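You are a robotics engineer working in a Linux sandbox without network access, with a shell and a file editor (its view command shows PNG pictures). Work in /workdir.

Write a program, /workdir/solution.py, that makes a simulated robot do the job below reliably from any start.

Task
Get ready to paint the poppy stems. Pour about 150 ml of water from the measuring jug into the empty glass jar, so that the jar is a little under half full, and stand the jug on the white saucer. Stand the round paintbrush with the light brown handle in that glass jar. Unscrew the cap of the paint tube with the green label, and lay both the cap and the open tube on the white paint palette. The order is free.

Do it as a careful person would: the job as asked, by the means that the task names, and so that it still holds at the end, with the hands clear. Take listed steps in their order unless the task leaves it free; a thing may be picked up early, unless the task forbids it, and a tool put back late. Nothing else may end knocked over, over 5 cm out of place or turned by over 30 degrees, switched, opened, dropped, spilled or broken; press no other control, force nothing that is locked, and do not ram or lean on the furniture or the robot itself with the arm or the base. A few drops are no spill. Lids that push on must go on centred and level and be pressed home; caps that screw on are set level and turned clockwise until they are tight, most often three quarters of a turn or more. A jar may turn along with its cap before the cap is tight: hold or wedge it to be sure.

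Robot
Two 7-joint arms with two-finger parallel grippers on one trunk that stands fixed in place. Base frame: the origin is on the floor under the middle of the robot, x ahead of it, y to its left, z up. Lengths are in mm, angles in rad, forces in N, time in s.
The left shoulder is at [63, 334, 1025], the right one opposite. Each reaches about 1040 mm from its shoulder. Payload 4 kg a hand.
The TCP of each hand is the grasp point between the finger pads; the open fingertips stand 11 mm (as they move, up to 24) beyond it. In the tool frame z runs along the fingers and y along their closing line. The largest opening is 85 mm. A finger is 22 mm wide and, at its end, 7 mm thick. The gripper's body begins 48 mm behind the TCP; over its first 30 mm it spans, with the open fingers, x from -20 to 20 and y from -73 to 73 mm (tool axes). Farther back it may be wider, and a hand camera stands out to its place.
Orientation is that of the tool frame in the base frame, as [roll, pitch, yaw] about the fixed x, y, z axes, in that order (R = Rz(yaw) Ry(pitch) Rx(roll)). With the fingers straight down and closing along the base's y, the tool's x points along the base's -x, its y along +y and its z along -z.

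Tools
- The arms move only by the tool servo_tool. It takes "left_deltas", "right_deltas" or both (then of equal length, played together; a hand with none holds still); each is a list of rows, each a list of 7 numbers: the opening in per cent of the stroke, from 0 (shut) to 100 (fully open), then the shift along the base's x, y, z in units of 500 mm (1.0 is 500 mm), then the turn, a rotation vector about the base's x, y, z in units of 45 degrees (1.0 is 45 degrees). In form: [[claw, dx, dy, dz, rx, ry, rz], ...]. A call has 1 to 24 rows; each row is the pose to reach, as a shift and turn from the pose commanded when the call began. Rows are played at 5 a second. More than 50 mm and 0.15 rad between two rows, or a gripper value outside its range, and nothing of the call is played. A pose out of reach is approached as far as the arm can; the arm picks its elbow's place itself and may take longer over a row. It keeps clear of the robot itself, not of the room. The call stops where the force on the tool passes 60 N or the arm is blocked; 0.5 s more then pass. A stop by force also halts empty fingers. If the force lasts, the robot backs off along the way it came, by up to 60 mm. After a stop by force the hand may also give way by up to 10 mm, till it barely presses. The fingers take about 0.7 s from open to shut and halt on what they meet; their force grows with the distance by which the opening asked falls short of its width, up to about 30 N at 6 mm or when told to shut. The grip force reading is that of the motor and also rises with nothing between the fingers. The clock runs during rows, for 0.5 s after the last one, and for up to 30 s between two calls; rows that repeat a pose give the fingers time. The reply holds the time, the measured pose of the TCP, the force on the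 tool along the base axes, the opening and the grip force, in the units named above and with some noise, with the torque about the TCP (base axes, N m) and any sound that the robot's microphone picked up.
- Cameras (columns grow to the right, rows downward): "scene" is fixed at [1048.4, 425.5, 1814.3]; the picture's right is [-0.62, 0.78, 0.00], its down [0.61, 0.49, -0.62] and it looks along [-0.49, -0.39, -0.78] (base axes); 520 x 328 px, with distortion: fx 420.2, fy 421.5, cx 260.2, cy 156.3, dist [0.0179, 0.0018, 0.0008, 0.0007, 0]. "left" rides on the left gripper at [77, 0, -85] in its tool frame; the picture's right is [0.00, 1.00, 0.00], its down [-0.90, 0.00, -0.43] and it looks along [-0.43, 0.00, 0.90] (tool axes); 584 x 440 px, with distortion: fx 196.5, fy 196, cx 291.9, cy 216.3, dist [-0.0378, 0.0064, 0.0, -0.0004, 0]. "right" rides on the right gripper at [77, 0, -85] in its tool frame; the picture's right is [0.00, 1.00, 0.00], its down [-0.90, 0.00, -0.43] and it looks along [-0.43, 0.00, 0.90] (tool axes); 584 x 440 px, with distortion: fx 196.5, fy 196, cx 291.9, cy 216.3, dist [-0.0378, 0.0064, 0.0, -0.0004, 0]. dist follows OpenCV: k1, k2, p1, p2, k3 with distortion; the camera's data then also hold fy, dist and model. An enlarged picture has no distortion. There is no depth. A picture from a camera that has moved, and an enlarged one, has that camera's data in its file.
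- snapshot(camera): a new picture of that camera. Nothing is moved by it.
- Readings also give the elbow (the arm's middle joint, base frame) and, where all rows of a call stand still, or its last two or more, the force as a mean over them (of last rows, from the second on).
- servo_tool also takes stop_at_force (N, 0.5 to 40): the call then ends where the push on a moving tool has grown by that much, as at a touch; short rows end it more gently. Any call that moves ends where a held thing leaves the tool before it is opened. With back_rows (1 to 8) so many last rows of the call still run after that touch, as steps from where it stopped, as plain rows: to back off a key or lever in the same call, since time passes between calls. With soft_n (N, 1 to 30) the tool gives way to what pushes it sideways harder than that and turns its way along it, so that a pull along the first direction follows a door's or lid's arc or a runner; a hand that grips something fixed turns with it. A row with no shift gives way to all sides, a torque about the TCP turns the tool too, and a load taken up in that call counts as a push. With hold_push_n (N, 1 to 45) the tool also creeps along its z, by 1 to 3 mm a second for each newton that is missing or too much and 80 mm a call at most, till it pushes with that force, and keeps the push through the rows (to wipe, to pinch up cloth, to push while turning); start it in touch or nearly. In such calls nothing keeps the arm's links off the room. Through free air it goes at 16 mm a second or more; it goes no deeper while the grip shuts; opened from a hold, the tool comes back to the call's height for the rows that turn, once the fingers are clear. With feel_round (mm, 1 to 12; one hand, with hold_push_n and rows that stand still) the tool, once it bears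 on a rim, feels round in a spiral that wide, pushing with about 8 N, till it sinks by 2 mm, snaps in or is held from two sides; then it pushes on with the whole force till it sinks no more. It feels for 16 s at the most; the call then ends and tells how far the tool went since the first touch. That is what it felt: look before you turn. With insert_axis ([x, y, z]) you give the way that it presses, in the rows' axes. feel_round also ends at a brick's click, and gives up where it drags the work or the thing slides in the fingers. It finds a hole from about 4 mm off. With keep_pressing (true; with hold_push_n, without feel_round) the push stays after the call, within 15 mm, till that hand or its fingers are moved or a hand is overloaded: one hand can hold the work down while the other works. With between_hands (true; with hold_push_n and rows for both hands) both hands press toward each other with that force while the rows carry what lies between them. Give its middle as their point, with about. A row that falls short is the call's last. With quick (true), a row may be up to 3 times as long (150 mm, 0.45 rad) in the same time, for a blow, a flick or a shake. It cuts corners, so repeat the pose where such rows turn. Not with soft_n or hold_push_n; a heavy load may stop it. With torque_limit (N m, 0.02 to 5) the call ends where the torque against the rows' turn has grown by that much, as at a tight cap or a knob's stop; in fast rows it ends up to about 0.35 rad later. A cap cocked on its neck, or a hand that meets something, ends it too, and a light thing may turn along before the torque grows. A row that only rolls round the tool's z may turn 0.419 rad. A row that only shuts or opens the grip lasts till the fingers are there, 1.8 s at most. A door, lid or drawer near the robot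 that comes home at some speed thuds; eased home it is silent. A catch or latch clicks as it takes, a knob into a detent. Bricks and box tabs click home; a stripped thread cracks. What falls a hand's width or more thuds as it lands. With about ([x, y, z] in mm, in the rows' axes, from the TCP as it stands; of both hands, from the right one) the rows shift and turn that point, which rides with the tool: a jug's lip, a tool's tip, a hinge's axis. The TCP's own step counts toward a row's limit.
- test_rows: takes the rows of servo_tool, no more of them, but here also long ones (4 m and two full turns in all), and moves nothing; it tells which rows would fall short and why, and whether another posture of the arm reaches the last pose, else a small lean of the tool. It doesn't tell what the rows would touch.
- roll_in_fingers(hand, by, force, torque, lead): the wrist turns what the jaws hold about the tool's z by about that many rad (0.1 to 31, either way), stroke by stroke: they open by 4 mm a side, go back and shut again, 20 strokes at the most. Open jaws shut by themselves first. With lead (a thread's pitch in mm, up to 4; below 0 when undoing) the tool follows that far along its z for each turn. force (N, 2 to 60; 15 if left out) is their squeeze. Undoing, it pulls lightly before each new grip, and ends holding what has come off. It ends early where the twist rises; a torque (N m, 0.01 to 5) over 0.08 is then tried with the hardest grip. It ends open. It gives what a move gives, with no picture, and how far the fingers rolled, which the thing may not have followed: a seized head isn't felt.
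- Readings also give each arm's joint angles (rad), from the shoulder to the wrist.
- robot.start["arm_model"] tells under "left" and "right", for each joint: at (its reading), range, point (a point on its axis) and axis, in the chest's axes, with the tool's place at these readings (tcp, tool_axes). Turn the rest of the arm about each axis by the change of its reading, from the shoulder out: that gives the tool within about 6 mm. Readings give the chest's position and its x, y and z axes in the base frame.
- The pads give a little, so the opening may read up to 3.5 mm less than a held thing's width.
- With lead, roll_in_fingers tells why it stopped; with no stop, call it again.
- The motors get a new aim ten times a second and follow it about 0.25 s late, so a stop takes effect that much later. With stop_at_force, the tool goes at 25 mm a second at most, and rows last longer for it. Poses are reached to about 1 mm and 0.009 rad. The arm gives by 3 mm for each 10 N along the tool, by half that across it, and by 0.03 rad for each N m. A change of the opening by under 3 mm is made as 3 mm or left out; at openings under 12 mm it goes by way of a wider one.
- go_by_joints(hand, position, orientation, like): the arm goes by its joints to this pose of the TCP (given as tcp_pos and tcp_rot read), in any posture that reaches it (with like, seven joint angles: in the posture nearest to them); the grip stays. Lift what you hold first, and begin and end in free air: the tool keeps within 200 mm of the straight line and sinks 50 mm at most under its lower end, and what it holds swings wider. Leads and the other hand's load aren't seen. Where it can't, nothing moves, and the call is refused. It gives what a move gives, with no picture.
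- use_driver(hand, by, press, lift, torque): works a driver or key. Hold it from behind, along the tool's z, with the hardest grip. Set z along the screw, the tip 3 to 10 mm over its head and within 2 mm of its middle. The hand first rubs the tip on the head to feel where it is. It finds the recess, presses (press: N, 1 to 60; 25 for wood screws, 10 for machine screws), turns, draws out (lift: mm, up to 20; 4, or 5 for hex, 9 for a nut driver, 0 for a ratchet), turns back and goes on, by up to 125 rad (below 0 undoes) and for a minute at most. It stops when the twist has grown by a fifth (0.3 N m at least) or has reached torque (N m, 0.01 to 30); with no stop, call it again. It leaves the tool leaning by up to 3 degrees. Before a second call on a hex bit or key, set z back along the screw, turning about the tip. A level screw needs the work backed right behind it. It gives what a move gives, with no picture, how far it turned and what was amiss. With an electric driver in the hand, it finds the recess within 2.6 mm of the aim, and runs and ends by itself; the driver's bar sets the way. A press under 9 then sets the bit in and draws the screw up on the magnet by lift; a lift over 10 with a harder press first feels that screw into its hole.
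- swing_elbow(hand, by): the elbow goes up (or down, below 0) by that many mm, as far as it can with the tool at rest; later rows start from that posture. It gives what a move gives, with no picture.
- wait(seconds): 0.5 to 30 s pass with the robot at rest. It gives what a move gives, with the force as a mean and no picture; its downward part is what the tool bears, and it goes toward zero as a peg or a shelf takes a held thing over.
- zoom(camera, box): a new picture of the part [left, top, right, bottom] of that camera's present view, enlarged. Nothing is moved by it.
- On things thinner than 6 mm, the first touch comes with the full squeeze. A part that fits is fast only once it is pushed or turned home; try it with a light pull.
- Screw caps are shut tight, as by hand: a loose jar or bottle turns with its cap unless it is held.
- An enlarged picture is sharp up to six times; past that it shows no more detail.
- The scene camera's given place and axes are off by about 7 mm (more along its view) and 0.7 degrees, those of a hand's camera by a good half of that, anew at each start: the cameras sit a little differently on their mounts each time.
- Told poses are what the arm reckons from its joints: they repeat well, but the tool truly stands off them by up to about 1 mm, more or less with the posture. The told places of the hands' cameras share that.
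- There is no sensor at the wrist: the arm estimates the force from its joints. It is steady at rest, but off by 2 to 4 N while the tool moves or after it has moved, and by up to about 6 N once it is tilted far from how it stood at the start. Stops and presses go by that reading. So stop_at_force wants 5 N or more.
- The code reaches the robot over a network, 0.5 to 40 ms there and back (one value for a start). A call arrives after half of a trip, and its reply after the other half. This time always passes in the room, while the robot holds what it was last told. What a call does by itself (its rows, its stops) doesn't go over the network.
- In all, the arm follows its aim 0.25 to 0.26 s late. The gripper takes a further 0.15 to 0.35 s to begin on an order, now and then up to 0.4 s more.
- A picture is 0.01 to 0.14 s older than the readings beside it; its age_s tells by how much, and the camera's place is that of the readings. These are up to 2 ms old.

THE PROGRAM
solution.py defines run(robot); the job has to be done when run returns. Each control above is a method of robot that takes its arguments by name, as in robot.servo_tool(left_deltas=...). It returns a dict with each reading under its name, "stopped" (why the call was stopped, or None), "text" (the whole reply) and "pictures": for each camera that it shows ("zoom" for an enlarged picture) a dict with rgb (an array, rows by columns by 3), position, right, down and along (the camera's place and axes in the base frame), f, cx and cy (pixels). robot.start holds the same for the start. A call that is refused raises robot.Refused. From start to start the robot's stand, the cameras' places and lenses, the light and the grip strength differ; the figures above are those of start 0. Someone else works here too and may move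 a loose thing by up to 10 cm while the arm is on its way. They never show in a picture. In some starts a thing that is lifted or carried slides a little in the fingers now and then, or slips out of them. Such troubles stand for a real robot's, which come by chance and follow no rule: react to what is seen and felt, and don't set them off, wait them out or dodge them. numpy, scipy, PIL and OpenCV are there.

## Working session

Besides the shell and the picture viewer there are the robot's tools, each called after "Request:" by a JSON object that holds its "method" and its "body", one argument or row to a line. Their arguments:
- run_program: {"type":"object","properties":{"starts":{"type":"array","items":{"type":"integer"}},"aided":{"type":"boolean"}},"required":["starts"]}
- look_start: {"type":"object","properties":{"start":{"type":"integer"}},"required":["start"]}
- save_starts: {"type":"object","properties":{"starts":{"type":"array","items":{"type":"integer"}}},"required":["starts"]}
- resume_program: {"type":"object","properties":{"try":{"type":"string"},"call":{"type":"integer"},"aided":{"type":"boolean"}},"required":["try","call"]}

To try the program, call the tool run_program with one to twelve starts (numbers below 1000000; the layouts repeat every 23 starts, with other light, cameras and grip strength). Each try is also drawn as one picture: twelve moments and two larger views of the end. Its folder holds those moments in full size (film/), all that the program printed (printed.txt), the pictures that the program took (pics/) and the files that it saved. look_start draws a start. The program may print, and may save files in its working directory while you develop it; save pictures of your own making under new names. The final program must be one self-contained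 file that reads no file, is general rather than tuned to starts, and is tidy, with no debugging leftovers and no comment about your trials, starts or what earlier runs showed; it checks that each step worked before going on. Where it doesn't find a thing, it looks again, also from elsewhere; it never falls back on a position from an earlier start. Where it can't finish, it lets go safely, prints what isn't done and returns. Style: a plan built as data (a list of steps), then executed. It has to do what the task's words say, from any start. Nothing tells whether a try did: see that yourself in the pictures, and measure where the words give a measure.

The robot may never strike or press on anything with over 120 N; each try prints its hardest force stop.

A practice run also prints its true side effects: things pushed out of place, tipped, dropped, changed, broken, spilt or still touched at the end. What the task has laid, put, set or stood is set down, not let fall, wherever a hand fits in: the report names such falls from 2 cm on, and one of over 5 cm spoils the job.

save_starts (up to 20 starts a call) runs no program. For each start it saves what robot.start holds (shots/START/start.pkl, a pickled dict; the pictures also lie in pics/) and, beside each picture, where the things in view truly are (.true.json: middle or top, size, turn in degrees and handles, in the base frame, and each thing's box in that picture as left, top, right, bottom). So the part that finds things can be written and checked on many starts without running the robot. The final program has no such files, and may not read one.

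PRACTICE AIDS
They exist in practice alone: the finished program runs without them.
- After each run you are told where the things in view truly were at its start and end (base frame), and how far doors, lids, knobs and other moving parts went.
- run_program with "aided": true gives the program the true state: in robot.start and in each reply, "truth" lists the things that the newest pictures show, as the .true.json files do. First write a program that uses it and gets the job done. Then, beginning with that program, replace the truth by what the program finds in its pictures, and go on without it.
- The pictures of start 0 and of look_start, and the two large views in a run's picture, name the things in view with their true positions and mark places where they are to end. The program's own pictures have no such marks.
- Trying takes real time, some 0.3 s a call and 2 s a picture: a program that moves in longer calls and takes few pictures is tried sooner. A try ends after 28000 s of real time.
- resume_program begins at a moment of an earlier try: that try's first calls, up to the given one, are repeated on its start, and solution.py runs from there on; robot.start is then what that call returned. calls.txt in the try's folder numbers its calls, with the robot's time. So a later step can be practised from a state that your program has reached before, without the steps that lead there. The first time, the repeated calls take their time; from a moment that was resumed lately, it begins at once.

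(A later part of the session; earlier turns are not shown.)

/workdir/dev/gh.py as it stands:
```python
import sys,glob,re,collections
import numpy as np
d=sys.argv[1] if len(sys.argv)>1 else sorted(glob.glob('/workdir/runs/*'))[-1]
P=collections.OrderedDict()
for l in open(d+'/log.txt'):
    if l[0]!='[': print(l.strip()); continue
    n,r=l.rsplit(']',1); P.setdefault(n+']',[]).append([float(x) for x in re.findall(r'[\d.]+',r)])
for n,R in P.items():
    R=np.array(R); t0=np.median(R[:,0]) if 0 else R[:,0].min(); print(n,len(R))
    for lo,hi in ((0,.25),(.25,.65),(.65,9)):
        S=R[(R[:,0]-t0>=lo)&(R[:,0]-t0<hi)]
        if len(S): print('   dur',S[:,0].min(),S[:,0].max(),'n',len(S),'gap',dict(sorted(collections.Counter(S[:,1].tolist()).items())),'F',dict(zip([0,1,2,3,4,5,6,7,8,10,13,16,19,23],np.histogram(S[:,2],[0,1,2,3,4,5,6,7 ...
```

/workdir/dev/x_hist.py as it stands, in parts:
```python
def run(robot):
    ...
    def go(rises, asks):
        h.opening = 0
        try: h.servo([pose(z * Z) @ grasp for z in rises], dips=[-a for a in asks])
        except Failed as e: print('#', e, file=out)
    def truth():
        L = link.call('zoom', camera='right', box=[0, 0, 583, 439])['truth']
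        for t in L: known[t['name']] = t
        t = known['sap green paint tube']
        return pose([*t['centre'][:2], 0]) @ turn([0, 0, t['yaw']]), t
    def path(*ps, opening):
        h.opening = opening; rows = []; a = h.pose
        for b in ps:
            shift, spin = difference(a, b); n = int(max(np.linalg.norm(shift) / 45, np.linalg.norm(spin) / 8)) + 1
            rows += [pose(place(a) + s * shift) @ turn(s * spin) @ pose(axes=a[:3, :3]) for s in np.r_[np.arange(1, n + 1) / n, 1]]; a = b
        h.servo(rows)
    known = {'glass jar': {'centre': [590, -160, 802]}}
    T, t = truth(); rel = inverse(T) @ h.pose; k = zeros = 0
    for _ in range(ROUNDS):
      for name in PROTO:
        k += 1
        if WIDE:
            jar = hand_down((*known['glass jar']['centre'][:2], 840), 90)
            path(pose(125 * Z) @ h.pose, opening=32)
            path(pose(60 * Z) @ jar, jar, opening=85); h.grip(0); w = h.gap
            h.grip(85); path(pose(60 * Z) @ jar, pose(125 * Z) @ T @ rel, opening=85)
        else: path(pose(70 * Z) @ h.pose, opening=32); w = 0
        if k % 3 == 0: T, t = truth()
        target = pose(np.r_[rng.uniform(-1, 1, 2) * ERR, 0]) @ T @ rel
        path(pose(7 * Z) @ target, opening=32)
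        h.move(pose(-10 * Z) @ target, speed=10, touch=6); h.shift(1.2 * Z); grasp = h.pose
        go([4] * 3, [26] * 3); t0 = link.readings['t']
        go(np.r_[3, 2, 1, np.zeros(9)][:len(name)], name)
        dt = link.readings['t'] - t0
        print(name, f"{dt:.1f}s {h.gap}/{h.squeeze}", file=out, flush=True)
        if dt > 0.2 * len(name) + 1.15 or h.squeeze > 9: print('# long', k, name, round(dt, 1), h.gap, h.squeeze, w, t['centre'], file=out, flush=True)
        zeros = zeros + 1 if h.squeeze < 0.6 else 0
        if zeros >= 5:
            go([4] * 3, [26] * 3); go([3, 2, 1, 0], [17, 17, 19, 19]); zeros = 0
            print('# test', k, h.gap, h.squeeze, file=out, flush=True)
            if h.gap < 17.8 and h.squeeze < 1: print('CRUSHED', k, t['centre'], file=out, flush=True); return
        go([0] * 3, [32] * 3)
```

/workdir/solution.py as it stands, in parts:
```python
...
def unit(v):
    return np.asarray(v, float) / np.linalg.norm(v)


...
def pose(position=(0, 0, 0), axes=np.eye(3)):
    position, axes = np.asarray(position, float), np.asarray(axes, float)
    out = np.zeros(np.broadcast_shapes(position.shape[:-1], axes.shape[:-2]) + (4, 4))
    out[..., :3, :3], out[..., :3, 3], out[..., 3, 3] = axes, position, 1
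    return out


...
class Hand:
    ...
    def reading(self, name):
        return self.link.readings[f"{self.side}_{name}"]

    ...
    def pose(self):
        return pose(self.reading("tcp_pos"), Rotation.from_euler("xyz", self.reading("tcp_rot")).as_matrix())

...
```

```bash
cd /workdir && python3 - <<'EOF'
s=open('dev/x_hist.py').read()
s=s.replace("""        zeros = zeros + 1 if""","""        if dt > 0.2 * len(name) + 1.3 and h.squeeze < 0.6: zeros = 9
        zeros = zeros + 1 if""")
s=s.replace("go([3, 2, 1, 0], [17, 17, 19, 19]); zeros = 0","go([3, 2, 1, 0], [17, 17, 17, 17]); zeros = 0")
s=s.replace("h.gap < 17.8 and h.squeeze < 1:","h.gap < 18 and h.squeeze < 1:")
s=s.replace("target = pose(np.r_[rng.uniform(-1, 1, 2) * ERR, 0]) @ T @ rel","target = pose(np.r_[rng.uniform(-1, 1, 2) * ERR, 0]) @ T @ rel; target[0, 3] -= 2.4")
open('dev/x_hist.py','w').write(s)
EOF
(cat src/*.py; echo "SEED=2; WIDE=0; ERR=np.array([1.5,1.0]); ROUNDS=200; PROTO=[[18.5,18.5,20,20]]"; cat dev/x_hist.py) > solution.py; python3 -m py_compile solution.py
```

```text
(no output)
```

Request:
{"method": "resume_program", "body": {
  "try": "063_start511111",
  "call": 98,
  "aided": true
}}

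```text
start 511111: the program ran to its end; ended at 2004 s after 1467 calls; force stops 0; side effects: none; picture: runs/073_start511111/film.png
truly, at the start (base frame, mm): measuring jug middle [530.0, -295.0, 822.0], turned -90.0 degrees; glass jar middle [590.0, -160.0, 802.0], turned -90.0 degrees; saucer middle [730.0, -410.0, 760.0], turned -90.0 degrees; round paintbrush middle [528.0, -26.0, 769.0], turned 168.0 degrees; sap green paint tube middle [461.0, -143.0, 757.0], turned 1.0 degrees; paint palette middle [467.0, 366.0, 765.0], turned -84.0 degrees; poppy page middle [539.0, 69.0, 765.0], turned to -0.0 degrees (shut 0.0, open 160.0); sketchbook middle [533.0, 80.0, 761.0], turned -61.0 degrees; tube cap middle [460.0, -104.0, 759.0], turned 1.0 degrees
truly, at the end (base frame, mm): measuring jug middle [722.0, -399.0, 834.0], turned 131.0 degrees; glass jar middle [590.0, -160.0, 802.0], turned -90.0 degrees; saucer middle [731.0, -410.0, 760.0], turned -91.0 degrees; round paintbrush middle [528.0, -26.0, 769.0], turned 168.0 degrees; sap green paint tube middle [440.0, -128.0, 757.0], turned -8.0 degrees; paint palette middle [467.0, 366.0, 765.0], turned -84.0 degrees; tube cap middle [445.0, -91.0, 759.0], turned -8.0 degrees; poppy page middle [539.0, 69.0, 765.0], turned to -0.0 degrees (shut 0.0, open 160.0); sketchbook middle [533.0, 80.0, 761.0], turned -61.0 degrees; poppy study card middle [700.0, -230.0, 750.0], turned -86.0 degrees; palette lid middle [466.0, 362.0, 754.0], turned -84.0 degrees; deep yellow paint tube middle [757.0, 77.0, 755.0], turned -75.0 degrees; lemon yellow paint tube middle [752.0, 94.0, 757.0], turned -80.0 degrees; violet paint tube middle [712.0, 175.0, 760.0], turned 6.0 degrees; tube cap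 middle [754.0, 133.0, 760.0], turned 97.0 degrees; blank watercolour card middle [830.0, -240.0, 750.0], turned -93.0 degrees
truly, parts that move: poppy page turns from 0 (shut) to 160 (open) degrees: -0 at the start, -0 to -0 on the way, -0 at the end
```

```bash
cd /workdir && cp dev/final_v2.py solution.py; python3 dev/gh.py | cut -c1-300
```

```text
[18.5, 18.5, 20, 20] 200
   dur 1.3 1.5 n 145 gap {18.8: 1, 19.1: 73, 19.5: 43, 20.1: 26, 20.5: 2} F {0: 19, 1: 18, 2: 26, 3: 47, 4: 30, 5: 4, 6: 0, 7: 0, 8: 1, 10: 0, 13: 0, 16: 0, 19: 0, 23: 0}
   dur 1.6 1.9 n 55 gap {19.1: 21, 19.5: 17, 20.1: 15, 20.5: 2} F {0: 25, 1: 11, 2: 5, 3: 5, 4: 8, 5: 1, 6: 0, 7: 0, 8: 0, 10: 0, 13: 0, 16: 0, 19: 0, 23: 0}
```

```bash
cd /workdir && python3 - <<'EOF'
s=open('dev/x_hist.py').read()
s=s.replace("target[0, 3] -= 2.4","off = rng.uniform(*OFF) * (1 if t['centre'][0] < 461 or (t['centre'][0] == 461 and k % 2) else -1); target[0, 3] += off - 2.4")
s=s.replace("if k % 3 == 0: T, t = truth()","T, t = truth()")
s=s.replace("""f"{dt:.1f}s {h.gap}/{h.squeeze}", file""","""f"{dt:.1f}s {h.gap}/{h.squeeze} {off:.1f}", file""")
open('dev/x_hist.py','w').write(s)
EOF
(cat src/*.py; echo "SEED=3; WIDE=0; OFF=(2,4); ERR=np.array([0,1.0]); ROUNDS=120; PROTO=[[18.5,18.5,20,20]]"; cat dev/x_hist.py) > solution.py; python3 -m py_compile solution.py
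```

```text
(no output)
```

Request:
{"method": "resume_program", "body": {
  "try": "063_start511111",
  "call": 98,
  "aided": true
}}

```text
start 511111: the program ran to its end; ended at 366 s after 114 calls; force stops 0; side effects: tube green broken; tube green is still touched; picture: runs/074_start511111/film.png
truly, at the start (base frame, mm): measuring jug middle [530.0, -295.0, 822.0], turned -90.0 degrees; glass jar middle [590.0, -160.0, 802.0], turned -90.0 degrees; saucer middle [730.0, -410.0, 760.0], turned -90.0 degrees; round paintbrush middle [528.0, -26.0, 769.0], turned 168.0 degrees; sap green paint tube middle [461.0, -143.0, 757.0], turned 1.0 degrees; paint palette middle [467.0, 366.0, 765.0], turned -84.0 degrees; poppy page middle [539.0, 69.0, 765.0], turned to -0.0 degrees (shut 0.0, open 160.0); sketchbook middle [533.0, 80.0, 761.0], turned -61.0 degrees; tube cap middle [460.0, -104.0, 759.0], turned 1.0 degrees
truly, at the end (base frame, mm): measuring jug middle [722.0, -399.0, 834.0], turned 131.0 degrees; glass jar middle [590.0, -160.0, 802.0], turned -90.0 degrees; saucer middle [731.0, -410.0, 760.0], turned -91.0 degrees; round paintbrush middle [528.0, -26.0, 769.0], turned 168.0 degrees; sap green paint tube middle [462.0, -143.0, 757.0], turned 2.0 degrees; paint palette middle [467.0, 366.0, 765.0], turned -84.0 degrees; tube cap middle [460.0, -105.0, 759.0], turned 2.0 degrees; poppy page middle [539.0, 69.0, 765.0], turned to -0.0 degrees (shut 0.0, open 160.0); sketchbook middle [533.0, 80.0, 761.0], turned -61.0 degrees; poppy study card middle [700.0, -230.0, 750.0], turned -86.0 degrees; palette lid middle [466.0, 362.0, 754.0], turned -84.0 degrees; deep yellow paint tube middle [757.0, 77.0,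 755.0], turned -75.0 degrees; orange paint tube middle [737.0, 105.0, 754.0], turned -82.0 degrees; lemon yellow paint tube middle [752.0, 94.0, 757.0], turned -80.0 degrees; blank watercolour card middle [830.0, -240.0, 750.0], turned -93.0 degrees; tube cap middle [754.0, 133.0, 760.0], turned 97.0 degrees
truly, parts that move: poppy page turns from 0 (shut) to 160 (open) degrees: -0 at the start, -0 to -0 on the way, -0 at the end
```

```bash
cd /workdir; cp dev/final_v2.py solution.py; sed 's/\[18.5, 18.5, 20, 20\] //' runs/074_start511111/log.txt | tr '\n' '|' | cut -c1-2500
```

```text
1.8s 20.1/1.6 3.6|1.3s 20.1/3.2 -2.9|1.3s 19.5/3.3 3.5|1.7s 19.5/4.8 -3.0|1.8s 20.1/4.0 3.5|1.3s 19.5/4.6 -3.3|1.8s 20.1/0.1 -2.0|1.3s 20.1/3.0 2.6|1.3s 19.5/3.1 -2.9|1.9s 20.1/0.1 3.4|1.8s 19.5/0.1 -3.3|1.7s 18.5/0.0 3.3|1.3s 18.5/0.0 -3.4|1.3s 18.5/0.1 3.3|# test 14 16.8 0.1|CRUSHED 14 [459.0, -143.0, 757.0]|
```

```bash
cd /workdir && python3 - <<'EOF'
s=open('dev/x_hist.py').read()
s=s.replace("pose(z * Z) @ grasp for z in rises","pose(z * (WAY[0] * Z + WAY[1] * unit(np.cross(Z, grasp[:3, 1])) * np.sign(np.cross(Z, grasp[:3, 1])[1]))) @ grasp for z in rises")
s=s.replace("go([4] * 3, [26] * 3); t0 = link.readings['t']","t1 = link.readings['t']; go([4] * 3, [26] * 3); t0 = link.readings['t']; pre = f'{t0 - t1:.1f} {h.gap} {h.squeeze}'")
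s=s.replace("""{off:.1f}", file""","""{off:.1f} {pre} {h.reading('force')[2]}", file""")
open('dev/x_hist.py','w').write(s)
EOF
(cat src/*.py; echo "SEED=3; WIDE=0; WAY=(0,1); OFF=(2,4); ERR=np.array([0,1.0]); ROUNDS=120; PROTO=[[18.5,18.5,20,20]]"; cat dev/x_hist.py) > solution.py; python3 -m py_compile solution.py
```

```text
(no output)
```

Request:
{"method": "resume_program", "body": {
  "try": "063_start511111",
  "call": 98,
  "aided": true
}}

```text
start 511111: the program crashed; ended at 618 s after 338 calls; force stops 0; side effects: none; picture: runs/075_start511111/film.png
truly, at the start (base frame, mm): measuring jug middle [530.0, -295.0, 822.0], turned -90.0 degrees; glass jar middle [590.0, -160.0, 802.0], turned -90.0 degrees; saucer middle [730.0, -410.0, 760.0], turned -90.0 degrees; round paintbrush middle [528.0, -26.0, 769.0], turned 168.0 degrees; sap green paint tube middle [461.0, -143.0, 757.0], turned 1.0 degrees; paint palette middle [467.0, 366.0, 765.0], turned -84.0 degrees; poppy page middle [539.0, 69.0, 765.0], turned to -0.0 degrees (shut 0.0, open 160.0); sketchbook middle [533.0, 80.0, 761.0], turned -61.0 degrees; tube cap middle [460.0, -104.0, 759.0], turned 1.0 degrees
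truly, at the end (base frame, mm): measuring jug middle [722.0, -399.0, 834.0], turned 131.0 degrees; glass jar middle [590.0, -160.0, 802.0], turned -90.0 degrees; saucer middle [731.0, -410.0, 760.0], turned -91.0 degrees; round paintbrush middle [528.0, -26.0, 769.0], turned 168.0 degrees; sap green paint tube middle [461.0, -271.0, 757.0], turned 9.0 degrees; paint palette middle [467.0, 366.0, 765.0], turned -84.0 degrees; tube cap middle [455.0, -233.0, 759.0], turned 9.0 degrees; poppy study card middle [700.0, -230.0, 750.0], turned -86.0 degrees; poppy page middle [539.0, 69.0, 765.0], turned to -0.0 degrees (shut 0.0, open 160.0); sketchbook middle [533.0, 80.0, 761.0], turned -61.0 degrees; palette lid middle [466.0, 362.0, 754.0], turned -84.0 degrees; blank watercolour card middle [830.0, -240.0, 750.0], turned -93.0 degrees; pencil sketch middle [514.0, 641.0, 750.0], its own corners [[397.0, 780.0, 751.0], [422.0, 484.0, 750.0], [631.0, 502.0, 750.0], [606.0, 798.0, 750.0]], 100% lying open; terracotta water pot middle [695.0, 280.0, 795.0], turned -90.0 degrees; bamboo slats middle [871.0, -100.0, 757.0], turned to 115.5 degrees (shut 115.0, open 0.0); bamboo slats middle [871.0, -89.0, 763.0], turned to 62.3 degrees (shut 62.0, open 0.0)
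truly, parts that move: poppy page turns from 0 (shut) to 160 (open) degrees: -0 at the start, -0 to -0 on the way, -0 at the end; bamboo slats turns from 115 (shut) to 0 (open) degrees: 115.5 at the start, 115.5 to 115.5 on the way, 115.5 at the end; bamboo slats turns from 115 (shut) to 0 (open) degrees: 115.5 at the start, 115.5 to 115.5 on the way, 115.5 at the end; bamboo slats turns from 62 (shut) to 0 (open) degrees: 62.3 at the start, 62.3 to 62.3 on the way, 62.3 at the end
Traceback (most recent call last):
  File "solution.py", line 1417, in run
    else: path(pose(70 * Z) @ h.pose, opening=32); w = 0
          ~~~~^^^^^^^^^^^^^^^^^^^^^^^^^^^^^^^^^^^
  File "solution.py", line 1406, in path
    h.servo(rows)
    ~~~~~~~^^^^^^
  File "solution.py", line 667, in servo
    raise Failed(stopped.split(";")[0])
<run_path>.Failed: stopped in row 2 (right hand): the arm was blocked
```

```bash
cd /workdir && ls && ls src dev runs | head -150 && wc -l src/*.py
```

```text
__pycache__
dev
pics
runs
shots
solution.py
src
start0
truth.txt
v
dev:
b.sh
base.py
cal.py
e1.py
e10.py
e2.py
e3.py
e4.py
e5.py
e6.py
e7.py
e8.py
e9.py
ed.py
f1.py
f2.py
f3.py
final_v1.py
final_v2.py
fj.py
gh.py
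gj.py
go.py
gs.py
gx.py
gx2.py
gx3.py
gx4.py
gx5.py
held.pkl
kin.py
lg.sh
lib.py
mg.py
mk.sh
mont.py
rig.py
scen.py
sm.sh
start.py
t1.py
t10.py
t2.py
t3.py
t4.py
t5.py
t6.py
t7.py
t8.py
t9.py
tail.py
tools.py
undef.py
vol.py
x_drag.py
x_dropcap.py
x_first.py
x_grip.py
x_hist.py
x_jar.py
x_one.py
x_probe.py
x_probe2.py
x_roll.py
x_scen.py

runs:
003_start3
004_start3
005_start3
006_start3
007_start1
007_start10
007_start2
007_start3
008_start1
009_start1
010_start1
011_start3
012_start1
013_start1
014_start3
014_start4
014_start5
014_start6
014_start7
014_start8
015_start9
016_start9
017_start11
018_start11
019_start11
020_start11
021_start1
021_start11
021_start12
021_start13
021_start3
021_start4
021_start5
021_start6
022_start11
023_start11
024_start11
025_start11
026_start11
027_start11
027_start12
028_start11
029_start11
030_start11
031_start11
032_start11
032_start4
033_start14
033_start15
033_start16
033_start17
033_start18
033_start19
034_start20
034_start21
034_start22
034_start23
034_start24
034_start25
034_start26
034_start27
034_start28
034_start29
035_start24
035_start3
035_start30
036_start24
036_start3
036_start30
036_start31
037_start14
037_start16
037_start3
037_start30
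038_start24
038_start3
038_start30
038_start31
039_start0
039_start11
039_start14
039_start4
   95 src/a_geometry.py
   41 src/b_view.py
  323 src/c_shapes.py
   82 src/d_calib.py
  245 src/e_robot.py
  145 src/f_studio.py
  177 src/g_water.py
  140 src/h_tube.py
   77 src/i_brush.py
   60 src/j_plan.py
 1385 total
```

```bash
cd /workdir && cat dev/x_hist.py && cat src/e_robot.py
```

```text
def run(robot):
    link = Link(robot); out = open('log.txt', 'w'); rng = np.random.default_rng(SEED)
    h = Hand.__new__(Hand); h.link, h.side = link, 'right'; h.opening = h.gap
    def go(rises, asks):
        h.opening = 0
        try: h.servo([pose(z * (WAY[0] * Z + WAY[1] * unit(np.cross(Z, grasp[:3, 1])) * np.sign(np.cross(Z, grasp[:3, 1])[1]))) @ grasp for z in rises], dips=[-a for a in asks])
        except Failed as e: print('#', e, file=out)
    def truth():
        L = link.call('zoom', camera='right', box=[0, 0, 583, 439])['truth']
        for t in L: known[t['name']] = t
        t = known['sap green paint tube']
        return pose([*t['centre'][:2], 0]) @ turn([0, 0, t['yaw']]), t
    def path(*ps, opening):
        h.opening = opening; rows = []; a = h.pose
        for b in ps:
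            shift, spin = difference(a, b); n = int(max(np.linalg.norm(shift) / 45, np.linalg.norm(spin) / 8)) + 1
            rows += [pose(place(a) + s * shift) @ turn(s * spin) @ pose(axes=a[:3, :3]) for s in np.r_[np.arange(1, n + 1) / n, 1]]; a = b
        h.servo(rows)
    known = {'glass jar': {'centre': [590, -160, 802]}}
    T, t = truth(); rel = inverse(T) @ h.pose; k = zeros = 0
    for _ in range(ROUNDS):
      for name in PROTO:
        k += 1
        if WIDE:
            jar = hand_down((*known['glass jar']['centre'][:2], 840), 90)
            path(pose(125 * Z) @ h.pose, opening=32)
            path(pose(60 * Z) @ jar, jar, opening=85); h.grip(0); w = h.gap
            h.grip(85); path(pose(60 * Z) @ jar, pose(125 * Z) @ T @ rel, opening=85)
        else: path(pose(70 * Z) @ h.pose, opening=32); w = 0
        T, t = truth()
        target = pose(np.r_[rng.uniform(-1, 1, 2) * ERR, 0]) @ T @ rel; off = rng.uniform(*OFF) * (1 if t['centre'][0] < 461 or (t['centre'][0] == 461 and k % 2) else -1); target[0, 3] += off - 2.4
        path(pose(7 * Z) @ target, opening=32)
        h.move(pose(-10 * Z) @ target, speed=10, touch=6); h.shift(1.2 * Z); grasp = h.pose
        t1 = link.readings['t']; go([4] * 3, [26] * 3); t0 = link.readings['t']; pre = f'{t0 - t1:.1f} {h.gap} {h.squeeze}'
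        go(np.r_[3, 2, 1, np.zeros(9)][:len(name)], name)
        dt = link.readings['t'] - t0
        print(name, f"{dt:.1f}s {h.gap}/{h.squeeze} {off:.1f} {pre} {h.reading('force')[2]}", file=out, flush=True)
        if dt > 0.2 * len(name) + 1.15 or h.squeeze > 9: print('# long', k, name, round(dt, 1), h.gap, h.squeeze, w, t['centre'], file=out, flush=True)
        if dt > 0.2 * len(name) + 1.3 and h.squeeze < 0.6: zeros = 9
        zeros = zeros + 1 if h.squeeze < 0.6 else 0
        if zeros >= 5:
            go([4] * 3, [26] * 3); go([3, 2, 1, 0], [17, 17, 17, 17]); zeros = 0
            print('# test', k, h.gap, h.squeeze, file=out, flush=True)
            if h.gap < 18 and h.squeeze < 1: print('CRUSHED', k, t['centre'], file=out, flush=True); return
        go([0] * 3, [32] * 3)


# ---------------------------------------------------------------- the robot

STROKE = 85          # the largest opening
FINGERTIPS = 23      # beyond the TCP, with the fingers nearly shut
ROW_TIME = 0.2


class Arm:
    """The kinematics of one arm."""

    def __init__(self, start, side):
        model = start["arm_model"][side]
        chest = pose(start["chest position"], np.transpose(start["chest axes"]))
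        self.zero, self.limits = np.array(model["at"]), np.array(model["range"])
        self.points = carry(chest, model["point"])
        self.axes = np.array([unit(chest[:3, :3] @ axis) for axis in model["axis"]])
        self.tool = chest @ frame(model["tcp"], model["tool_axes"][2], np.array(model["tool_axes"][0]))
        self.shoulder = self.points[1]

    def forward(self, joints):
        """The tool's pose, and a point and the direction of each joint's axis."""
        total, points, axes = np.eye(4), [], []
        for point, axis, angle in zip(self.points, self.axes, joints - self.zero):
            points.append(carry(total, point))
            axes.append(total[:3, :3] @ axis)
            spin = cv2.Rodrigues(axis * angle)[0]
            total = total @ pose(point - spin @ point, spin)
        return total @ self.tool, np.array(points), np.array(axes)

    def solve(self, target, like):
        joints = like
        for _ in range(40):
            tool, points, axes = self.forward(joints)
            shift, spin = difference(tool, target)
            error = np.r_[shift / 300, np.radians(spin)]
            jacobian = np.vstack([np.cross(axes, place(tool) - points).T / 300, axes.T])
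            back = jacobian.T @ inverse(jacobian @ jacobian.T + 1e-4 * np.eye(6))
            change = back @ error + 0.3 * (np.eye(7) - back @ jacobian) @ (like - joints)
            joints = np.clip(joints + change / max(1, abs(change).max() / 0.4), *self.limits.T)
        return joints if np.linalg.norm(error) < 0.005 else None

    def postures(self, target, now):
        """Joint angles that reach the target, the most comfortable first, with their costs."""
        wrist = place(target) - 310 * target[:3, 2] - self.shoulder
        found = []
        for roll, spin in ((0, 0), (0, 2.4), (1.3, 0), (1.3, 2.4), (1.3, -2.4),
                           (0, -2.4), (-1.3, 0), (-1.3, -2.4), (-1.3, 2.4)):
            joints = self.solve(target, np.array([-np.radians(azimuth(wrist)), 0.6, 0, 1.2, roll, 1.3, spin]))
            if joints is not None:
                room = np.minimum(joints - self.limits[:, 0], self.limits[:, 1] - joints)
                elbow_out = abs(self.forward(joints)[1][3, 1]) - abs(self.shoulder[1])
                cost = (8 * np.sum(np.maximum(0, 0.5 - room) ** 2) + 0.05 * np.sum((joints - now) ** 2)
                        + 0.5 * joints[2] ** 2 + 0.1 * joints[4] ** 2 + 0.1 * max(0, elbow_out - 95))
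                found.append((cost, joints))
        return sorted(found, key=lambda pair: pair[0])


class Link:
    """The robot and its newest readings."""

    def __init__(self, robot):
        self.robot, self.readings = robot, robot.start

    def call(self, name, **arguments):
        try:
            reply = getattr(self.robot, name)(**arguments)
        except self.robot.Refused as refusal:
            raise Failed(f"{name} was refused: {refusal}") from refusal
        if "left_tcp_pos" in reply:
            self.readings = reply
        return reply


class Hand:
    """One arm with its gripper and its camera."""

    def __init__(self, link, side):
        self.link, self.side = link, side
        self.arm = Arm(link.robot.start, side)
        self.mount_error = np.zeros(6)
        self.lens = View(link.robot.start["pictures"][side], self.pose, self.mount_error)
        self.opening = STROKE
        self.load = None      # the thing that it holds
        self.hold = None      # the pose of that in the tool's frame
        self.taken = None     # that pose when it was taken
        self.width = None     # the gap that it left between the fingers
        self.secure = False   # and whether it is known to sit well

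    def reading(self, name):
        return self.link.readings[f"{self.side}_{name}"]

    @property
    def pose(self):
        return pose(self.reading("tcp_pos"), Rotation.from_euler("xyz", self.reading("tcp_rot")).as_matrix())

    @property
    def camera(self):
        return self.pose @ self.lens.mount

    @property
    def gap(self):
        return self.reading("finger_gap")

    @property
    def squeeze(self):
        return self.reading("finger_force")

    def postures(self, target):
        return self.arm.postures(target, np.array(self.reading("joint angles")))

    def servo(self, poses, touch=None, dips=0):
        """Play one row for each pose, its opening lessened by its dip. Tells whether it ended in a touch."""
        aims = list(zip(poses, np.broadcast_to(self.opening - np.array(dips), len(poses))))
        options = {"stop_at_force": touch} if touch else {}
        origin = self.pose
        while aims:
            part, aims = aims[:24], aims[24:]
            changes = ((opening, *difference(origin, target)) for target, opening in part)
            rows = [np.r_[100 * opening / STROKE, shift / 500, spin / 45].tolist() for opening, shift, spin in changes]
            stopped = self.link.call("servo_tool", **{f"{self.side}_deltas": rows}, **options)["stopped"]
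            if stopped and touch and "as much as was asked" in stopped:
                return True
            if stopped:
                raise Failed(stopped.split(";")[0])
            origin = part[-1][0]
        return False

    def move(self, target, speed=150, spin_speed=30, touch=None):
        """Go straight to the target. Tells whether the move ended in a touch."""
        origin = self.pose
        shift, spin = difference(origin, target)
        rows = int(max(np.linalg.norm(shift) / speed, np.linalg.norm(spin) / spin_speed) / ROW_TIME) + 1
        shares = np.r_[np.arange(1, rows + 1) / rows, 1]
        return self.servo([pose(place(origin) + s * shift) @ turn(s * spin) @ pose(axes=origin[:3, :3])
                           for s in shares], touch)

    def shift(self, by, **options):
        return self.move(pose(by) @ self.pose, **options)

    def swing(self, target):
        """Go to the target by the joints; both ends have to lie in free air."""
        trouble = Failed(f"the {self.side} arm can't reach {place(target).round()}")
        angles = Rotation.from_matrix(target[:3, :3]).as_euler("xyz")
        for _, joints in self.postures(target)[:3]:
            try:
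                reply = self.link.call("go_by_joints", hand=self.side, position=place(target).tolist(),
                                       orientation=angles.tolist(), like=joints.tolist())
            except Failed as refusal:
                trouble = refusal
                continue
            if reply["stopped"]:
                raise Failed(reply["stopped"].split(";")[0])
            return
        raise trouble

    def grip(self, opening):
        self.opening = float(np.clip(opening, 0, STROKE))
        self.servo([self.pose] * 4)

    def pinch(self, width, lightest, firmest):
        """Close on a soft thing with a light squeeze.

        An opening that stays under the thing's width is followed up with more force, so the
        fingers dip under it only for a moment, while the hand comes down its last millimetres.
        """
        grasp, dip = self.pose, 1.5
        for _ in range(14):
            self.opening = width + 6
            self.servo([pose(4 * Z) @ grasp] * 3)
            self.opening = width
            self.servo([pose(rise * Z) @ grasp for rise in (3, 2, 1, 0)], dips=(dip, dip, 0, 0))
            self.opening = self.gap
            if lightest <= self.squeeze <= firmest:
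                return
            dip = np.clip(dip + (0.4 if self.squeeze < lightest else -0.4), 1, 3)
        raise Failed(f"no light grip came about: {self.squeeze} N at {self.gap} mm")

    def take(self, thing, hold):
        self.load, self.hold, self.taken, self.width, self.secure = thing, hold, hold, self.gap, True

    def has(self, thing):
        return self.load is thing and self.secure

    def holds(self):
        return self.load is not None and self.gap > max(self.width - 5, self.width / 2) and self.squeeze > 0.9

    def check_load(self):
        if not self.holds():
            raise Failed(f"the {self.load.name} did not stay in the fingers")

    @property
    def held(self):
        return self.pose @ self.hold

    def follow(self, sightings, spread, slides=(0,), slack=0):
        """See how the load sits between the pads now, and note it if it has moved by more than the slack.

        The fits begin at these slides down the pads.
        """
        self.check_load()
        score = lambda p: np.mean([shape.score(view, p) for view, shape in sightings])
        down = np.cross(self.pose[:3, 1], unit(np.cross(self.pose[:3, 1], Z)))
        found = max((fit(sightings, pose(slide * down) @ self.pose @ self.taken, spread, self.pose @ pose(12 * Z))
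                     for slide in slides), key=score)
        if any(shape.score(view, found) < shape.least / 2 for view, shape in sightings):
            self.secure = False
            raise Failed(f"the {self.load.name} is not seen in the fingers")
        points = np.vstack([shape.points for _, shape in sightings])
        shift = np.linalg.norm(carry(found, points) - carry(self.held, points), axis=1).mean()
        if shift > slack and score(found) > score(self.held) + 0.08:
            self.hold = inverse(self.pose) @ found

    def release(self, opening, support):
        """Let go of the load, which stands on something at this height."""
        self.load.at, self.load = levelled(self.held, support), None
        self.grip(opening)

    def look(self, point=None, span=None):
        """A picture of what lies clear of the fingers, or of a span about a point."""
        size = np.array(self.lens.image.shape[1::-1])
        if point is None:
            corner, extent = size * [0.2, 0], size * [0.6, 0.57]
        else:
            local = carry(inverse(self.camera), point)
            depth = max(local[2], 30)
            extent = size * np.clip(span * self.lens.focal / depth / size[0], 1 / 6, 1)
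            corner = np.clip(self.lens.centre + self.lens.focal * local[:2] / depth - extent / 2, 0, size - extent)
        box = np.floor(np.r_[corner, corner + extent]).tolist()
        return View(self.link.call("zoom", camera=self.side, box=box)["pictures"]["zoom"], self.pose, self.mount_error)

    def picture(self, shape, at):
        """A picture of the place where the shape is thought to be."""
        middle = shape.points[:, 2].max() / 2 * Z
        return self.look(carry(at, middle), 3 * np.linalg.norm(shape.points - middle, axis=1).max() + 50)

    def seen_from(self, at):
        """Where the camera is in the frame of a thing at this pose."""
        return carry(inverse(at), place(self.camera))

    def facing(self, point, distance, camera_side, lean=0, toward=0):
        """The tool's pose that puts the camera at this distance from the point, along the fingers."""
        tool = hand_down((0, 0, 0), camera_side, lean, toward)
        return pose(point - carry(tool, place(self.lens.mount) + distance * Z)) @ tool
```

```bash
cd /workdir && ls runs/075_start511111/ && head -c 7000 runs/075_start511111/log.txt
```

```text
calls.txt
film
film.png
log.txt
pics
printed.txt
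solution.py
[18.5, 18.5, 20, 20] 1.7s 19.5/2.0 3.6 1.2 26.1 0.1 -0.4
[18.5, 18.5, 20, 20] 1.3s 19.5/2.9 -2.9 1.1 26.4 0.1 0.0
[18.5, 18.5, 20, 20] 1.3s 19.5/1.3 3.5 1.1 26.1 0.1 2.1
[18.5, 18.5, 20, 20] 1.3s 19.5/2.7 -3.0 1.1 26.4 0.1 0.4
[18.5, 18.5, 20, 20] 1.7s 19.5/0.7 3.5 1.1 26.1 0.1 1.2
[18.5, 18.5, 20, 20] 1.3s 19.5/3.2 -3.3 1.1 26.4 0.1 -0.3
[18.5, 18.5, 20, 20] 1.7s 19.5/1.0 2.0 1.1 26.1 0.1 -0.4
[18.5, 18.5, 20, 20] 1.4s 19.5/3.2 -2.6 1.1 26.4 0.1 0.5
[18.5, 18.5, 20, 20] 1.5s 19.5/0.5 2.9 1.1 26.1 0.0 1.2
[18.5, 18.5, 20, 20] 1.4s 19.5/2.9 3.4 1.1 26.4 0.0 1.4
[18.5, 18.5, 20, 20] 1.3s 19.5/4.2 -3.3 1.2 26.1 0.1 -0.4
[18.5, 18.5, 20, 20] 1.3s 19.5/4.0 3.3 1.1 26.1 0.1 0.7
[18.5, 18.5, 20, 20] 1.8s 20.1/0.1 -3.4 1.2 26.1 0.0 -1.4
[18.5, 18.5, 20, 20] 1.3s 19.5/1.2 3.3 1.1 26.1 0.1 0.1
[18.5, 18.5, 20, 20] 1.5s 19.1/1.9 -2.9 1.1 26.1 0.0 -1.0
[18.5, 18.5, 20, 20] 1.3s 19.1/1.2 2.2 1.1 25.7 0.0 0.8
[18.5, 18.5, 20, 20] 1.3s 19.5/3.3 3.0 1.1 26.1 0.1 1.0
[18.5, 18.5, 20, 20] 1.3s 20.5/0.0 -2.6 1.1 26.1 0.0 -1.6
[18.5, 18.5, 20, 20] 1.7s 19.5/2.9 3.1 1.1 26.4 0.1 0.3
[18.5, 18.5, 20, 20] 1.3s 19.5/0.8 -2.4 1.1 26.1 0.1 -0.2
[18.5, 18.5, 20, 20] 1.4s 19.1/1.9 -3.5 1.1 26.4 0.0 0.9
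[18.5, 18.5, 20, 20] 1.3s 19.1/0.8 2.4 1.1 26.1 0.1 0.0
[18.5, 18.5, 20, 20] 1.3s 20.1/0.4 3.9 1.1 26.1 0.2 1.0
[18.5, 18.5, 20, 20] 1.3s 19.5/1.6 -3.9 1.1 26.1 0.0 0.6
[18.5, 18.5, 20, 20] 1.4s 19.1/2.3 2.1 1.1 26.1 0.1 0.7
[18.5, 18.5, 20, 20] 1.5s 19.5/2.1 -2.4 1.1 26.1 0.2 -0.9
[18.5, 18.5, 20, 20] 1.7s 19.1/2.2 2.3 1.1 26.4 0.0 -0.2
[18.5, 18.5, 20, 20] 1.3s 19.1/0.5 -3.7 1.1 26.1 0.1 0.1
[18.5, 18.5, 20, 20] 1.3s 19.5/3.2 2.4 1.2 26.1 0.1 -0.6
[18.5, 18.5, 20, 20] 1.5s 19.5/1.7 2.1 1.1 26.1 0.1 0.0
[18.5, 18.5, 20, 20] 1.3s 19.1/3.3 3.2 1.1 26.4 0.1 -1.0
[18.5, 18.5, 20, 20] 2.0s 19.5/0.1 -3.0 1.1 26.1 0.0 -0.2
# long 32 [18.5, 18.5, 20, 20] 2.0 19.5 0.1 0 [463.0, -239.0, 757.0]
[18.5, 18.5, 20, 20] 1.7s 19.5/2.0 3.0 1.1 25.7 0.0 -0.4
[18.5, 18.5, 20, 20] 1.3s 19.5/2.7 -3.1 1.1 26.1 0.1 0.0
[18.5, 18.5, 20, 20] 1.4s 19.5/0.1 2.0 1.1 26.1 0.0 0.2
[18.5, 18.5, 20, 20] 1.7s 19.5/1.9 3.5 1.2 25.7 0.1 0.6
[18.5, 18.5, 20, 20] 1.8s 19.1/3.0 -3.8 1.1 26.1 0.1 0.7
[18.5, 18.5, 20, 20] 1.8s 20.5/0.1 2.7 1.1 25.7 0.1 1.1
[18.5, 18.5, 20, 20] 1.3s 19.5/2.2 3.1 1.1 26.4 0.0 0.6
[18.5, 18.5, 20, 20] 1.3s 19.1/3.0 -3.5 1.1 26.1 0.0 0.3
[18.5, 18.5, 20, 20] 1.7s 19.5/1.8 3.5 1.1 25.7 0.0 -0.4
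[18.5, 18.5, 20, 20] 1.3s 18.8/1.6 -2.5 1.1 26.1 0.1 -0.6
```

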